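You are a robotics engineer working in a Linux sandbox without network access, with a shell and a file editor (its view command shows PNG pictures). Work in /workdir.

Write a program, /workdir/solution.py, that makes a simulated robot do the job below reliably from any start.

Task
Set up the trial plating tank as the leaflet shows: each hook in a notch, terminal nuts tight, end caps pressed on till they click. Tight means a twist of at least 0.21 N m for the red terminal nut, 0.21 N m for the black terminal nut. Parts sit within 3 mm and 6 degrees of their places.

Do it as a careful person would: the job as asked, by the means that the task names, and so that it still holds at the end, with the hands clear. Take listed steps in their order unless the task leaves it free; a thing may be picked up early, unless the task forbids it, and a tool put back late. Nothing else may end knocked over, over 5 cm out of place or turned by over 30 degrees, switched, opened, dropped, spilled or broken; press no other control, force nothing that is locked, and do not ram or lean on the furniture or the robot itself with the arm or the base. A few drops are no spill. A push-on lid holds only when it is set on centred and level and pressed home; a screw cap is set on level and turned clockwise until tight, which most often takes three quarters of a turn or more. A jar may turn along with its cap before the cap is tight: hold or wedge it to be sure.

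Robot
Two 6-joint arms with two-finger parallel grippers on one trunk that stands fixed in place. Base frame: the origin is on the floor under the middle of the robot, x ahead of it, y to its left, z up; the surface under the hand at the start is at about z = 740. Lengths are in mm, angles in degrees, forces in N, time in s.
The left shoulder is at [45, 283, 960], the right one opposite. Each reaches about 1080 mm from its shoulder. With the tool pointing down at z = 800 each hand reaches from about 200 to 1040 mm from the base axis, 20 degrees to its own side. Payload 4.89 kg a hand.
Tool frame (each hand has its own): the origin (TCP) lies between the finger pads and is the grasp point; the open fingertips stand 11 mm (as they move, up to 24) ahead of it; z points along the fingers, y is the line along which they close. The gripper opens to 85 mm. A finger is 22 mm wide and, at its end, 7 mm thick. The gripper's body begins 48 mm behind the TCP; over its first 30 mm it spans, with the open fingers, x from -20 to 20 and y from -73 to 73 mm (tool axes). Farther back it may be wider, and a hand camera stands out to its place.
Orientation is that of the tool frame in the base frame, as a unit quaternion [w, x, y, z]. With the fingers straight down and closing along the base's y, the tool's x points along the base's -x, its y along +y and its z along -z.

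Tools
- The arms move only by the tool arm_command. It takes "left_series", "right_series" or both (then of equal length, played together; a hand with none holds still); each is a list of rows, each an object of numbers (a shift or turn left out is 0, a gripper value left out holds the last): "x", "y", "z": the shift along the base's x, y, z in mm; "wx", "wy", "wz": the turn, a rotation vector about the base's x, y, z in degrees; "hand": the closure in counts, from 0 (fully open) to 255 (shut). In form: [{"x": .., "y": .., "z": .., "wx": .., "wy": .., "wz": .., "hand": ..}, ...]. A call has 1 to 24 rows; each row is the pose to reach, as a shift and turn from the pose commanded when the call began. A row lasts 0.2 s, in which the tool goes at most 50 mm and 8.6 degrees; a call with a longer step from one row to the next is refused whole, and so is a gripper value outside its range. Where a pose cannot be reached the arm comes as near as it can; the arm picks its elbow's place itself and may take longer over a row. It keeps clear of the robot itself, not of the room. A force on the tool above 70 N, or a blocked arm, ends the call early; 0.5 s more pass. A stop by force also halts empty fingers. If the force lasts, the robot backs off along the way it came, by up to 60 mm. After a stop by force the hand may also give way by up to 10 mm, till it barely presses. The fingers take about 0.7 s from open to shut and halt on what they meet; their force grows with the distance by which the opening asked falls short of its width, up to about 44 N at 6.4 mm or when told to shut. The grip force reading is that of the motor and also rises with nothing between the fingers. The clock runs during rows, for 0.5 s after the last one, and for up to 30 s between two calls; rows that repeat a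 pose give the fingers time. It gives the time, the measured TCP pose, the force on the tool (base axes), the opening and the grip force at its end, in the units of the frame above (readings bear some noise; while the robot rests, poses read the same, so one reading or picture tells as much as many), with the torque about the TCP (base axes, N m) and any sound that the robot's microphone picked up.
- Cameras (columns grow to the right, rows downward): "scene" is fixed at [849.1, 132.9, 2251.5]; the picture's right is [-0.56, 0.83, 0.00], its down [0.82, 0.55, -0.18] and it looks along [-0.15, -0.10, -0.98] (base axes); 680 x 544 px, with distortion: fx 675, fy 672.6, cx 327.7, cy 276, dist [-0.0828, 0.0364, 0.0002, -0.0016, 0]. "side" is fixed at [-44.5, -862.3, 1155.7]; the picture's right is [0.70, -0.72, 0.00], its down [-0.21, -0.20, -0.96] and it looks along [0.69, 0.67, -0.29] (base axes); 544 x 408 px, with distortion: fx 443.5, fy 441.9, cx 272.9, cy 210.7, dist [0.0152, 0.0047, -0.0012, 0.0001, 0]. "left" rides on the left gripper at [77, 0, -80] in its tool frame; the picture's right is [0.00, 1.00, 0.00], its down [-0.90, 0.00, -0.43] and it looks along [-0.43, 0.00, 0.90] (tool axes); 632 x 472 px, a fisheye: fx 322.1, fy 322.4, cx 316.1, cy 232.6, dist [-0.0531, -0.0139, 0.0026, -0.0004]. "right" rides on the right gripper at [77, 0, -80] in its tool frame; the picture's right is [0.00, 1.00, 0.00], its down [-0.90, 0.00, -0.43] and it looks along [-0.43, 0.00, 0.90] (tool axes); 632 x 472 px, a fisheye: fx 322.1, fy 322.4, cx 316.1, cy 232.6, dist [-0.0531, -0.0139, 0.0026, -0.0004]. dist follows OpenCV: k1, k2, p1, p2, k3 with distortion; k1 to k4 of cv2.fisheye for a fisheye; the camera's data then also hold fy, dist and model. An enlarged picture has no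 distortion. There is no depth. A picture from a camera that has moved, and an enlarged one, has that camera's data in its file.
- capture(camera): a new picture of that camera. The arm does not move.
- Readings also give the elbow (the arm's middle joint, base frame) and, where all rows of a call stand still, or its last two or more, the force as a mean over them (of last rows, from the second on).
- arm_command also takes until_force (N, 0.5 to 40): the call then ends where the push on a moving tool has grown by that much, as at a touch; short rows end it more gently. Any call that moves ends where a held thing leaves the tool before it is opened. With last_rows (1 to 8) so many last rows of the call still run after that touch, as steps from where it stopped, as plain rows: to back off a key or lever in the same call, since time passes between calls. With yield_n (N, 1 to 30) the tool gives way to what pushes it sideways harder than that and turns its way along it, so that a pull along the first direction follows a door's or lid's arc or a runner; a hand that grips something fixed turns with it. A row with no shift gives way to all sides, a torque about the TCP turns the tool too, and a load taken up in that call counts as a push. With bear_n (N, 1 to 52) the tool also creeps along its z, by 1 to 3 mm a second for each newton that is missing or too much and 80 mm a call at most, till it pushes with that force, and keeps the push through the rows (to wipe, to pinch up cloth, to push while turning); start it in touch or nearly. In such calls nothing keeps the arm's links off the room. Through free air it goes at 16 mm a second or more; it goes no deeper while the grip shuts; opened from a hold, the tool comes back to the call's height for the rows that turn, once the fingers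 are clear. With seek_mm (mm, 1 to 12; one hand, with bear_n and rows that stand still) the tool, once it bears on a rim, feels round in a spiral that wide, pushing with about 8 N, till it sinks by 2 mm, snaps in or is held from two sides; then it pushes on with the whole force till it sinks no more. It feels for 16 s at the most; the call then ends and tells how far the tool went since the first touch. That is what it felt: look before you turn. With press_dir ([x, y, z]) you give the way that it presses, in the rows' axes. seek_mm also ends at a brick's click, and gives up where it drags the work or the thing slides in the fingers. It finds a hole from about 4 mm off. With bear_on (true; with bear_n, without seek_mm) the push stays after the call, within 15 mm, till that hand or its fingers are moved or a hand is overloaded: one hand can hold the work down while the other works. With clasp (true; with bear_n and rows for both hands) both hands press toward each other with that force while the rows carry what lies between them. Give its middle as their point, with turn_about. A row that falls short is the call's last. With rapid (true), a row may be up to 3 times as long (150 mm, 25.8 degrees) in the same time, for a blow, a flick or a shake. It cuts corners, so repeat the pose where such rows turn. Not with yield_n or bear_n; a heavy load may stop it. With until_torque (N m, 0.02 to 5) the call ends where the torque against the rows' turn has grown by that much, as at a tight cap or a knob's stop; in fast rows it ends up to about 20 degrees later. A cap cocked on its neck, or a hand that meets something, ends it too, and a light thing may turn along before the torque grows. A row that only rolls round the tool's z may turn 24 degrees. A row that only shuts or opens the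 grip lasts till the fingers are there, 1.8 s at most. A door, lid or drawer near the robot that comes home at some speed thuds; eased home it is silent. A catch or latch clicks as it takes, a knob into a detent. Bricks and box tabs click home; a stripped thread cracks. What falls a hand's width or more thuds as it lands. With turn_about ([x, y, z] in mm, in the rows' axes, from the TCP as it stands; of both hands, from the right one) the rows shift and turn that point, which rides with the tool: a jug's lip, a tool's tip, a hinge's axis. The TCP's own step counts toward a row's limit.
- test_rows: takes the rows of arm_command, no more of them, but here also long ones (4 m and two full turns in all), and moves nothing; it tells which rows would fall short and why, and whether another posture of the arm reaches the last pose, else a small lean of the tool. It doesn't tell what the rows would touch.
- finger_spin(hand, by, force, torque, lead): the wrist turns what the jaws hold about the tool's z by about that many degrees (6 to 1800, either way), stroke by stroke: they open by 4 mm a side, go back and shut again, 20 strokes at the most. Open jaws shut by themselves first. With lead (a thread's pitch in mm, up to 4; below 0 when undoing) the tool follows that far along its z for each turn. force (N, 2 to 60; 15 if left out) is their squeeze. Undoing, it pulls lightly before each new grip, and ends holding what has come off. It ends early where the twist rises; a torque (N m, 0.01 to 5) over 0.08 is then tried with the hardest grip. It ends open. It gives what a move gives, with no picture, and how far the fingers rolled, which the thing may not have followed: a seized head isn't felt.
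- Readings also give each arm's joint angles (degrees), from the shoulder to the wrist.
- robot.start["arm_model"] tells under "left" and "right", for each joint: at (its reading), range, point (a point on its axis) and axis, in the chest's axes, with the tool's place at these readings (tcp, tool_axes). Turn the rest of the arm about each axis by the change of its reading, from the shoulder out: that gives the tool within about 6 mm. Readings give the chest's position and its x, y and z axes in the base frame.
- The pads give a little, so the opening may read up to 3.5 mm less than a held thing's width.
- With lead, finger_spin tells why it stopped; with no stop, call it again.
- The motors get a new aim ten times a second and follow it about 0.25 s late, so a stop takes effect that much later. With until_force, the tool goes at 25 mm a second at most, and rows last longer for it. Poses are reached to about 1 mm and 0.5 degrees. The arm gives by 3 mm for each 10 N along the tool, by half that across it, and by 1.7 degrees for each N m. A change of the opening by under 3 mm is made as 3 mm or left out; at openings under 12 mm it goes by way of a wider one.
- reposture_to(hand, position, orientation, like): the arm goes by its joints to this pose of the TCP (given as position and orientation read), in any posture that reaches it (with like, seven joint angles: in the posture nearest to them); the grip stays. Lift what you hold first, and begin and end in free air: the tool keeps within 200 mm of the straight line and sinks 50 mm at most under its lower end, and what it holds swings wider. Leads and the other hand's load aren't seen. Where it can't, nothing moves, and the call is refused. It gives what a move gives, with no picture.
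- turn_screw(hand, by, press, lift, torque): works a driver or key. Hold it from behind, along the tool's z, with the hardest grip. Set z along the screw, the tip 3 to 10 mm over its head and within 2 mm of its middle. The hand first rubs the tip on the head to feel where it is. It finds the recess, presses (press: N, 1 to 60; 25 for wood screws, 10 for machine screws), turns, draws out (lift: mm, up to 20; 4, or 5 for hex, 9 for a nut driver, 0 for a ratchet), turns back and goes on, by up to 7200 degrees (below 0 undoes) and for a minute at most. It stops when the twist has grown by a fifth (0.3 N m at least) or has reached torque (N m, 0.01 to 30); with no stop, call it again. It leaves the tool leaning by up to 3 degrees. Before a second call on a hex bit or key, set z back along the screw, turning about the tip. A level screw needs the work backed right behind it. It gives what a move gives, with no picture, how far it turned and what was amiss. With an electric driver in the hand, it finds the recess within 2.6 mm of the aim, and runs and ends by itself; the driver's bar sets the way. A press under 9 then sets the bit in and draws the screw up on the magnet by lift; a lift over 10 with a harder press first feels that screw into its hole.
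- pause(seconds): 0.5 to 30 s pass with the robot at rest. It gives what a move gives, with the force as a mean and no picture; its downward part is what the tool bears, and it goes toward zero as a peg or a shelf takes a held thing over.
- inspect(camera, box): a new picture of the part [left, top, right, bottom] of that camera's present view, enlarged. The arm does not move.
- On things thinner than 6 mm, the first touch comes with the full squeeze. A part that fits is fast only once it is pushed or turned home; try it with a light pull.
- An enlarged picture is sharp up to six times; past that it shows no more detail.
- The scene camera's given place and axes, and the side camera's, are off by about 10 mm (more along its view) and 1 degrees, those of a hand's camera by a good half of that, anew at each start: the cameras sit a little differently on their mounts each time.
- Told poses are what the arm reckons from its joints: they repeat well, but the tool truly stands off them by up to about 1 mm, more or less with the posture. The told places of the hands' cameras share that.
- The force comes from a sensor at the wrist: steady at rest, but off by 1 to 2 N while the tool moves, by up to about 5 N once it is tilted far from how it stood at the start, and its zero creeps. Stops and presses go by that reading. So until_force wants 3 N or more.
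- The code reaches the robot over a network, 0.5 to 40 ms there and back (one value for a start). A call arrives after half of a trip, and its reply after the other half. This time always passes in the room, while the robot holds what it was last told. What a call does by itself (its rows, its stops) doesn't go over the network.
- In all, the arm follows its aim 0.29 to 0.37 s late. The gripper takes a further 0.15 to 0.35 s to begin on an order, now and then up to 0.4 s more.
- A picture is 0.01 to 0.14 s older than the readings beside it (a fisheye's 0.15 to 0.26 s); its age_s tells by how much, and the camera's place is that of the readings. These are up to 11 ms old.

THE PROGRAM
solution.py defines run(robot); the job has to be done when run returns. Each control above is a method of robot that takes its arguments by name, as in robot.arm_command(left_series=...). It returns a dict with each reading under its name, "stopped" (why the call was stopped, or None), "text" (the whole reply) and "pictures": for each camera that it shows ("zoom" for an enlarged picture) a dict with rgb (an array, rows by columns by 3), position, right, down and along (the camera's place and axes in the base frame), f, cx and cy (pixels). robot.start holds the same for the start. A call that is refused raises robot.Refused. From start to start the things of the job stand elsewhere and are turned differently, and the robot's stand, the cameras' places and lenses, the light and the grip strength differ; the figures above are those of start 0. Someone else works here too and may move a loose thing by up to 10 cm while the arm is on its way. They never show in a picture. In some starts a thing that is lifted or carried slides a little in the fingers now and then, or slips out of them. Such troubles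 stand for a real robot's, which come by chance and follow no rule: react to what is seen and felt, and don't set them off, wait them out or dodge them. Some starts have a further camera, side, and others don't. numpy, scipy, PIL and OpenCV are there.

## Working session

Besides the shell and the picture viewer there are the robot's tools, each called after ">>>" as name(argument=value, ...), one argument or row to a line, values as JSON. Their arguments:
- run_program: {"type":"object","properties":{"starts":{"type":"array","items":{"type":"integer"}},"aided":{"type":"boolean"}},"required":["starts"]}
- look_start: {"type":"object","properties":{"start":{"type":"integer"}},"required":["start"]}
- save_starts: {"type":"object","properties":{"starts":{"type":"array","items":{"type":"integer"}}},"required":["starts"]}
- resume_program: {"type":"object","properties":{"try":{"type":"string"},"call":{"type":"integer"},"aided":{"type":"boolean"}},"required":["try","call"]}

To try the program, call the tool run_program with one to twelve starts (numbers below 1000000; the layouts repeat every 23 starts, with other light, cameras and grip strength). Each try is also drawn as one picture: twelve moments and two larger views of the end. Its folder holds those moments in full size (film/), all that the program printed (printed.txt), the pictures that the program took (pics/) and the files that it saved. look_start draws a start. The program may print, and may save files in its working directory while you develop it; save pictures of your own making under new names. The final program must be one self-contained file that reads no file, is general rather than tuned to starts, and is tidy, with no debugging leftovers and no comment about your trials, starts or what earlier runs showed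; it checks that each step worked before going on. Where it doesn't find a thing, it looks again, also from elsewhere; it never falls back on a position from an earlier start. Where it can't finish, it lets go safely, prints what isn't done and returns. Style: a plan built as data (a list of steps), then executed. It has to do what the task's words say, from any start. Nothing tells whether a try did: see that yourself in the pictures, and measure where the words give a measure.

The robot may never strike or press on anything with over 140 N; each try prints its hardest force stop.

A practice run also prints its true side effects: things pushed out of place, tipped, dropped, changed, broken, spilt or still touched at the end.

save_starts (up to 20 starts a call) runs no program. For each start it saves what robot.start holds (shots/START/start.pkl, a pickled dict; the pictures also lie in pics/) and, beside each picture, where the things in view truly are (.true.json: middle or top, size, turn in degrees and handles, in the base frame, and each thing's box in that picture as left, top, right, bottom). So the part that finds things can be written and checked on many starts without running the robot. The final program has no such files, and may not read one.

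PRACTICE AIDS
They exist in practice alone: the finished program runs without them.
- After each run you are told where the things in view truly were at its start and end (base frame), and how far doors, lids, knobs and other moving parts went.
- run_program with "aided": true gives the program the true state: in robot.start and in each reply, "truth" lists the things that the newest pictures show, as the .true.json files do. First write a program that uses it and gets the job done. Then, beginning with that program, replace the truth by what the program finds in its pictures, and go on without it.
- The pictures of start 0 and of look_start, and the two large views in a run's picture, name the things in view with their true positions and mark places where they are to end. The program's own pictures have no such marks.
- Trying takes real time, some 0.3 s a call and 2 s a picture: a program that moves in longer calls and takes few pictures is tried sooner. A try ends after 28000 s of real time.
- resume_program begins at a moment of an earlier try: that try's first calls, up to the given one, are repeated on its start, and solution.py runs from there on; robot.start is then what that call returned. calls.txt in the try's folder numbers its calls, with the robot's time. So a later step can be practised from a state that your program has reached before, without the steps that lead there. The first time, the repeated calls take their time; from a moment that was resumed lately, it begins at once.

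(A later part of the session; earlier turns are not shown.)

>>> run_program(
  starts=[0,4,5,6,8,9,11,21],
)

```text
start 0: the program ran to its end; ended at 290 s after 189 calls; force stops 0; side effects: none; picture: runs/015_start0/film.png
truly, at the start (base frame, mm): trial tank middle [613.0, -80.0, 811.0], turned 164.0 degrees; anode bar middle [657.0, 115.0, 761.0], turned 4.0 degrees; nickel anode middle [704.0, -585.0, 745.0], turned 16.0 degrees; nickel anode middle [797.0, -400.0, 750.0], turned -27.0 degrees; cathode bar middle [651.0, 382.0, 747.0], turned 175.0 degrees; brass test panel middle [486.0, -242.0, 744.0], turned 143.0 degrees; brass test panel middle [742.0, -289.0, 752.0], turned -88.0 degrees; brass test panel middle [477.0, -428.0, 744.0], turned 84.0 degrees; anode bar middle [654.0, 157.0, 761.0], turned 4.0 degrees; nickel anode middle [615.0, -500.0, 745.0], turned 51.0 degrees; nickel anode middle [736.0, -419.0, 753.0], turned -169.0 degrees; immersion heater middle [714.0, 291.0, 820.0], turned -86.0 degrees; stem thermometer middle [725.0, 228.0, 757.0], turned 51.0 degrees; air pipe middle [656.0, 287.0, 817.0], turned -86.0 degrees; red terminal nut middle [605.0, -284.0, 751.0], turned 76.0 degrees; end cap middle [414.0, -170.0, 749.0], turned 114.0 degrees
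truly, at the end (base frame, mm): trial tank middle [613.0, -80.0, 811.0], turned 164.0 degrees; anode bar middle [657.0, 115.0, 761.0], turned 4.0 degrees; nickel anode middle [704.0, -585.0, 745.0], turned 16.0 degrees; nickel anode middle [797.0, -400.0, 750.0], turned -27.0 degrees; cathode bar middle [651.0, 382.0, 747.0], turned 175.0 degrees; brass test panel middle [486.0, -242.0, 744.0], turned 143.0 degrees; brass test panel middle [742.0, -289.0, 752.0], turned -88.0 degrees; brass test panel middle [477.0, -428.0, 744.0], turned 84.0 degrees; anode bar middle [654.0, 157.0, 761.0], turned 4.0 degrees; nickel anode middle [615.0, -500.0, 745.0], turned 51.0 degrees; nickel anode middle [736.0, -419.0, 753.0], turned -169.0 degrees; immersion heater middle [714.0, 291.0, 820.0], turned -86.0 degrees; stem thermometer middle [725.0, 228.0, 757.0], turned 51.0 degrees; air pipe middle [656.0, 287.0, 817.0], turned -86.0 degrees; red terminal nut middle [605.0, -284.0, 751.0], turned 76.0 degrees; end cap middle [414.0, -170.0, 749.0], turned 114.0 degrees
279 48

start 4: the program ran to its end; ended at 230 s after 166 calls; force stops 0; side effects: none; picture: runs/015_start4/film.png
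truly, at the start (base frame, mm): trial tank middle [650.0, -12.0, 811.0], turned -87.0 degrees; anode bar middle [572.0, 171.0, 758.0], turned -178.0 degrees; nickel anode middle [483.0, -395.0, 745.0], turned -99.0 degrees; nickel anode middle [830.0, -361.0, 745.0], turned -26.0 degrees; cathode bar middle [729.0, 289.0, 747.0], turned 179.0 degrees; brass test panel middle [506.0, -188.0, 744.0], turned 40.0 degrees; brass test panel middle [529.0, -299.0, 744.0], turned 120.0 degrees; brass test panel middle [420.0, -130.0, 754.0], turned -101.0 degrees; anode bar middle [702.0, 218.0, 761.0], turned 0.0 degrees; nickel anode middle [598.0, -361.0, 745.0], turned -3.0 degrees; nickel anode middle [720.0, -237.0, 751.0], turned 78.0 degrees; immersion heater middle [737.0, 366.0, 820.0], turned -92.0 degrees; stem thermometer middle [858.0, 462.0, 796.0], turned 67.0 degrees; air pipe middle [679.0, 368.0, 817.0], turned -92.0 degrees; red terminal nut middle [527.0, 58.0, 753.0], turned 55.0 degrees; end cap middle [564.0, -226.0, 749.0], turned 4.0 degrees
truly, at the end (base frame, mm): trial tank middle [650.0, -12.0, 811.0], turned -87.0 degrees; anode bar middle [572.0, 171.0, 758.0], turned -178.0 degrees; nickel anode middle [483.0, -395.0, 745.0], turned -99.0 degrees; nickel anode middle [830.0, -361.0, 745.0], turned -26.0 degrees; cathode bar middle [729.0, 289.0, 747.0], turned 179.0 degrees; brass test panel middle [506.0, -188.0, 744.0], turned 40.0 degrees; brass test panel middle [529.0, -299.0, 744.0], turned 120.0 degrees; brass test panel middle [420.0, -130.0, 754.0], turned -101.0 degrees; anode bar middle [702.0, 218.0, 761.0], turned 0.0 degrees; nickel anode middle [598.0, -361.0, 745.0], turned -3.0 degrees; nickel anode middle [720.0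, -237.0, 751.0], turned 78.0 degrees; immersion heater middle [737.0, 366.0, 820.0], turned -92.0 degrees; stem thermometer middle [858.0, 462.0, 796.0], turned 67.0 degrees; air pipe middle [679.0, 368.0, 817.0], turned -92.0 degrees; red terminal nut middle [527.0, 58.0, 753.0], turned 55.0 degrees; end cap middle [564.0, -226.0, 749.0], turned 4.0 degrees
281 53

start 5: the program ran to its end; ended at 262 s after 191 calls; force stops 0; side effects: none; picture: runs/015_start5/film.png
truly, at the start (base frame, mm): trial tank middle [626.0, -68.0, 811.0], turned -91.0 degrees; anode bar middle [461.0, -3.0, 747.0], turned 96.0 degrees; nickel anode middle [800.0, -487.0, 745.0], turned 12.0 degrees; nickel anode middle [724.0, -545.0, 745.0], turned 68.0 degrees; cathode bar middle [676.0, 218.0, 761.0], turned -4.0 degrees; brass test panel middle [382.0, -375.0, 744.0], turned -47.0 degrees; brass test panel middle [598.0, -306.0, 747.0], turned -167.0 degrees; brass test panel middle [810.0, -323.0, 744.0], turned 100.0 degrees; anode bar middle [673.0, 176.0, 761.0], turned -4.0 degrees; nickel anode middle [559.0, -372.0, 745.0], turned -179.0 degrees; nickel anode middle [444.0, -260.0, 745.0], turned -164.0 degrees; immersion heater middle [659.0, 329.0, 820.0], turned -101.0 degrees; stem thermometer middle [776.0, 315.0, 750.0], turned 32.0 degrees; air pipe middle [602.0, 340.0, 817.0], turned -101.0 degrees; red terminal nut middle [463.0, -194.0, 751.0], turned 93.0 degrees; end cap middle [388.0, -177.0, 749.0], turned 74.0 degrees
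truly, at the end (base frame, mm): trial tank middle [626.0, -68.0, 811.0], turned -91.0 degrees; anode bar middle [461.0, -3.0, 747.0], turned 96.0 degrees; nickel anode middle [800.0, -487.0, 745.0], turned 12.0 degrees; nickel anode middle [724.0, -545.0, 745.0], turned 68.0 degrees; cathode bar middle [676.0, 218.0, 761.0], turned -4.0 degrees; brass test panel middle [382.0, -375.0, 744.0], turned -47.0 degrees; brass test panel middle [598.0, -306.0, 747.0], turned -167.0 degrees; brass test panel middle [810.0, -323.0, 744.0], turned 100.0 degrees; anode bar middle [673.0, 176.0, 761.0], turned -4.0 degrees; nickel anode middle [559.0, -372.0, 745.0], turned -179.0 degrees; nickel anode middle [444.0, -260.0, 745.0], turned -164.0 degrees; immersion heater middle [659.0, 329.0, 820.0], turned -101.0 degrees; stem thermometer middle [776.0, 315.0, 750.0], turned 32.0 degrees; air pipe middle [602.0, 340.0, 817.0], turned -101.0 degrees; red terminal nut middle [463.0, -194.0, 751.0], turned 93.0 degrees; end cap middle [388.0, -177.0, 749.0], turned 74.0 degrees
281 49

start 6: the program ran to its end; ended at 380 s after 268 calls; force stops 0; side effects: none; picture: runs/015_start6/film.png
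truly, at the start (base frame, mm): trial tank middle [825.0, 30.0, 811.0], turned -90.0 degrees; anode bar middle [851.0, 237.0, 761.0], turned 6.0 degrees; nickel anode middle [1048.0, -312.0, 745.0], turned 72.0 degrees; nickel anode middle [650.0, -37.0, 745.0], turned -112.0 degrees; cathode bar middle [843.0, 320.0, 761.0], turned 6.0 degrees; brass test panel middle [970.0, -71.0, 744.0], turned -19.0 degrees; brass test panel middle [1005.0, -412.0, 761.0], turned 74.0 degrees; brass test panel middle [744.0, -191.0, 744.0], turned -160.0 degrees; anode bar middle [847.0, 279.0, 761.0], turned 6.0 degrees; nickel anode middle [769.0, -327.0, 745.0], turned -20.0 degrees; nickel anode middle [939.0, -406.0, 798.0], turned -139.0 degrees; immersion heater middle [916.0, 431.0, 820.0], turned -80.0 degrees; stem thermometer middle [804.0, 475.0, 796.0], turned 62.0 degrees; air pipe middle [859.0, 420.0, 817.0], turned -80.0 degrees; red terminal nut middle [631.0, 84.0, 751.0], turned 78.0 degrees; end cap middle [671.0, -151.0, 749.0], turned 176.0 degrees
truly, at the end (base frame, mm): trial tank middle [825.0, 30.0, 811.0], turned -90.0 degrees; anode bar middle [851.0, 237.0, 761.0], turned 6.0 degrees; nickel anode middle [1048.0, -312.0, 745.0], turned 72.0 degrees; nickel anode middle [650.0, -37.0, 745.0], turned -112.0 degrees; cathode bar middle [843.0, 320.0, 761.0], turned 6.0 degrees; brass test panel middle [970.0, -71.0, 744.0], turned -19.0 degrees; brass test panel middle [1005.0, -412.0, 761.0], turned 74.0 degrees; brass test panel middle [744.0, -191.0, 744.0], turned -160.0 degrees; anode bar middle [847.0, 279.0, 761.0], turned 6.0 degrees; nickel anode middle [769.0, -327.0, 745.0], turned -20.0 degrees; nickel anode middle [939.0, -406.0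, 798.0], turned -139.0 degrees; immersion heater middle [916.0, 431.0, 820.0], turned -80.0 degrees; stem thermometer middle [804.0, 475.0, 796.0], turned 62.0 degrees; air pipe middle [859.0, 420.0, 817.0], turned -80.0 degrees; red terminal nut middle [631.0, 84.0, 751.0], turned 78.0 degrees; end cap middle [671.0, -151.0, 749.0], turned 176.0 degrees
325 54

start 8: the program ran to its end; ended at 221 s after 155 calls; force stops 0; side effects: none; picture: runs/015_start8/film.png
truly, at the start (base frame, mm): trial tank middle [560.0, -61.0, 811.0], turned -94.0 degrees; anode bar middle [685.0, 128.0, 761.0], turned 0.0 degrees; nickel anode middle [744.0, -199.0, 745.0], turned 68.0 degrees; nickel anode middle [522.0, -436.0, 745.0], turned -99.0 degrees; cathode bar middle [798.0, 262.0, 747.0], turned -7.0 degrees; brass test panel middle [728.0, -568.0, 744.0], turned -14.0 degrees; brass test panel middle [789.0, -77.0, 744.0], turned 63.0 degrees; brass test panel middle [433.0, -307.0, 744.0], turned -123.0 degrees; anode bar middle [644.0, 168.0, 761.0], turned 177.0 degrees; nickel anode middle [618.0, -471.0, 745.0], turned 112.0 degrees; nickel anode middle [851.0, -379.0, 754.0], turned -148.0 degrees; immersion heater middle [705.0, 339.0, 820.0], turned -80.0 degrees; stem thermometer middle [432.0, 390.0, 796.0], turned 52.0 degrees; air pipe middle [648.0, 329.0, 817.0], turned -80.0 degrees; red terminal nut middle [621.0, -292.0, 751.0], turned 67.0 degrees; end cap middle [488.0, -238.0, 749.0], turned 97.0 degrees
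truly, at the end (base frame, mm): trial tank middle [560.0, -61.0, 811.0], turned -94.0 degrees; anode bar middle [685.0, 128.0, 761.0], turned 0.0 degrees; nickel anode middle [744.0, -199.0, 745.0], turned 68.0 degrees; nickel anode middle [522.0, -436.0, 745.0], turned -99.0 degrees; cathode bar middle [798.0, 262.0, 747.0], turned -7.0 degrees; brass test panel middle [728.0, -568.0, 744.0], turned -14.0 degrees; brass test panel middle [789.0, -77.0, 744.0], turned 63.0 degrees; brass test panel middle [433.0, -307.0, 744.0], turned -123.0 degrees; anode bar middle [644.0, 168.0, 761.0], turned 177.0 degrees; nickel anode middle [618.0, -471.0, 745.0], turned 112.0 degrees; nickel anode middle [851.0, -379.0, 754.0], turned -148.0 degrees; immersion heater middle [705.0, 339.0, 820.0], turned -80.0 degrees; stem thermometer middle [432.0, 390.0, 796.0], turned 52.0 degrees; air pipe middle [648.0, 329.0, 817.0], turned -80.0 degrees; red terminal nut middle [621.0, -292.0, 751.0], turned 67.0 degrees; end cap middle [488.0, -238.0, 749.0], turned 97.0 degrees
250 44

start 9: the program ran to its end; ended at 246 s after 167 calls; force stops 0; side effects: none; picture: runs/015_start9/film.png
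truly, at the start (base frame, mm): trial tank middle [620.0, -13.0, 811.0], turned -88.0 degrees; anode bar middle [631.0, 183.0, 761.0], turned 0.0 degrees; nickel anode middle [456.0, -191.0, 745.0], turned 161.0 degrees; nickel anode middle [786.0, 5.0, 795.0], turned 102.0 degrees; cathode bar middle [696.0, 277.0, 761.0], turned 6.0 degrees; brass test panel middle [673.0, -478.0, 744.0], turned 91.0 degrees; brass test panel middle [432.0, -370.0, 744.0], turned -17.0 degrees; brass test panel middle [449.0, -91.0, 744.0], turned 124.0 degrees; anode bar middle [631.0, 225.0, 761.0], turned 0.0 degrees; nickel anode middle [819.0, -287.0, 745.0], turned 72.0 degrees; nickel anode middle [830.0, -406.0, 745.0], turned 52.0 degrees; immersion heater middle [698.0, 377.0, 820.0], turned -91.0 degrees; stem thermometer middle [781.0, 424.0, 754.0], turned 112.0 degrees; air pipe middle [640.0, 377.0, 817.0], turned -91.0 degrees; red terminal nut middle [375.0, -140.0, 751.0], turned 174.0 degrees; end cap middle [467.0, -4.0, 749.0], turned -135.0 degrees
truly, at the end (base frame, mm): trial tank middle [620.0, -13.0, 811.0], turned -88.0 degrees; anode bar middle [631.0, 183.0, 761.0], turned 0.0 degrees; nickel anode middle [456.0, -191.0, 745.0], turned 161.0 degrees; nickel anode middle [786.0, 5.0, 795.0], turned 102.0 degrees; cathode bar middle [696.0, 277.0, 761.0], turned 6.0 degrees; brass test panel middle [673.0, -478.0, 744.0], turned 91.0 degrees; brass test panel middle [432.0, -370.0, 744.0], turned -17.0 degrees; brass test panel middle [449.0, -91.0, 744.0], turned 124.0 degrees; anode bar middle [631.0, 225.0, 761.0], turned 0.0 degrees; nickel anode middle [819.0, -287.0, 745.0], turned 72.0 degrees; nickel anode middle [830.0, -406.0, 745.0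], turned 52.0 degrees; immersion heater middle [698.0, 377.0, 820.0], turned -91.0 degrees; stem thermometer middle [781.0, 424.0, 754.0], turned 112.0 degrees; air pipe middle [640.0, 377.0, 817.0], turned -91.0 degrees; red terminal nut middle [375.0, -140.0, 751.0], turned 174.0 degrees; end cap middle [467.0, -4.0, 749.0], turned -135.0 degrees
261 47

start 11: the program ran to its end; ended at 250 s after 170 calls; force stops 0; side effects: none; picture: runs/015_start11/film.png
truly, at the start (base frame, mm): trial tank middle [687.0, -103.0, 811.0], turned -2.0 degrees; anode bar middle [679.0, 68.0, 761.0], turned 1.0 degrees; nickel anode middle [701.0, -263.0, 745.0], turned -68.0 degrees; nickel anode middle [525.0, -265.0, 745.0], turned -93.0 degrees; cathode bar middle [677.0, 152.0, 761.0], turned 1.0 degrees; brass test panel middle [752.0, -343.0, 750.0], turned -90.0 degrees; brass test panel middle [654.0, -470.0, 744.0], turned 179.0 degrees; brass test panel middle [875.0, -521.0, 744.0], turned 31.0 degrees; anode bar middle [678.0, 110.0, 761.0], turned 1.0 degrees; nickel anode middle [798.0, -546.0, 750.0], turned -149.0 degrees; nickel anode middle [865.0, -393.0, 745.0], turned 43.0 degrees; immersion heater middle [773.0, 277.0, 820.0], turned -88.0 degrees; stem thermometer middle [664.0, 347.0, 750.0], turned 86.0 degrees; air pipe middle [715.0, 276.0, 817.0], turned -88.0 degrees; red terminal nut middle [476.0, -104.0, 751.0], turned 8.0 degrees; end cap middle [776.0, -271.0, 749.0], turned -5.0 degrees
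truly, at the end (base frame, mm): trial tank middle [687.0, -103.0, 811.0], turned -2.0 degrees; anode bar middle [679.0, 68.0, 761.0], turned 1.0 degrees; nickel anode middle [701.0, -263.0, 745.0], turned -68.0 degrees; nickel anode middle [525.0, -265.0, 745.0], turned -93.0 degrees; cathode bar middle [677.0, 152.0, 761.0], turned 1.0 degrees; brass test panel middle [752.0, -343.0, 750.0], turned -90.0 degrees; brass test panel middle [654.0, -470.0, 744.0], turned 179.0 degrees; brass test panel middle [875.0, -521.0, 744.0], turned 31.0 degrees; anode bar middle [678.0, 110.0, 761.0], turned 1.0 degrees; nickel anode middle [798.0, -546.0, 750.0], turned -149.0 degrees; nickel anode middle [865.0, -393.0, 745.0], turned 43.0 degrees; immersion heater middle [773.0, 277.0, 820.0], turned -88.0 degrees; stem thermometer middle [664.0, 347.0, 750.0], turned 86.0 degrees; air pipe middle [715.0, 276.0, 817.0], turned -88.0 degrees; red terminal nut middle [476.0, -104.0, 751.0], turned 8.0 degrees; end cap middle [776.0, -271.0, 749.0], turned -5.0 degrees
281 51

start 21: the program ran to its end; ended at 625 s after 418 calls; force stops 0; side effects: none; picture: runs/015_start21/film.png
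truly, at the start (base frame, mm): trial tank middle [634.0, 32.0, 811.0], turned -87.0 degrees; anode bar middle [567.0, 239.0, 761.0], turned -6.0 degrees; nickel anode middle [431.0, 0.0, 745.0], turned -129.0 degrees; nickel anode middle [556.0, -320.0, 752.0], turned -66.0 degrees; cathode bar middle [576.0, 323.0, 761.0], turned -6.0 degrees; brass test panel middle [745.0, -300.0, 795.0], turned -108.0 degrees; brass test panel middle [398.0, -283.0, 744.0], turned -35.0 degrees; brass test panel middle [452.0, -365.0, 744.0], turned 32.0 degrees; anode bar middle [572.0, 281.0, 761.0], turned -6.0 degrees; nickel anode middle [799.0, -208.0, 745.0], turned 83.0 degrees; nickel anode middle [656.0, -415.0, 745.0], turned -106.0 degrees; immersion heater middle [667.0, 438.0, 820.0], turned -83.0 degrees; stem thermometer middle [745.0, 571.0, 796.0], turned 108.0 degrees; air pipe middle [610.0, 430.0, 817.0], turned -83.0 degrees; red terminal nut middle [414.0, 114.0, 751.0], turned -93.0 degrees; end cap middle [487.0, -84.0, 749.0], turned -27.0 degrees
truly, at the end (base frame, mm): trial tank middle [634.0, 32.0, 811.0], turned -87.0 degrees; anode bar middle [567.0, 239.0, 761.0], turned -6.0 degrees; nickel anode middle [431.0, 0.0, 745.0], turned -129.0 degrees; nickel anode middle [556.0, -320.0, 752.0], turned -66.0 degrees; cathode bar middle [576.0, 323.0, 761.0], turned -6.0 degrees; brass test panel middle [745.0, -300.0, 795.0], turned -108.0 degrees; brass test panel middle [398.0, -283.0, 744.0], turned -35.0 degrees; brass test panel middle [452.0, -365.0, 744.0], turned 32.0 degrees; anode bar middle [572.0, 281.0, 761.0], turned -6.0 degrees; nickel anode middle [799.0, -208.0, 745.0], turned 83.0 degrees; nickel anode middle [656.0, -415.0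, 745.0], turned -106.0 degrees; immersion heater middle [667.0, 438.0, 820.0], turned -83.0 degrees; stem thermometer middle [745.0, 571.0, 796.0], turned 108.0 degrees; air pipe middle [610.0, 430.0, 817.0], turned -83.0 degrees; red terminal nut middle [414.0, 114.0, 751.0], turned -93.0 degrees; end cap middle [487.0, -84.0, 749.0], turned -27.0 degrees
435 86
```

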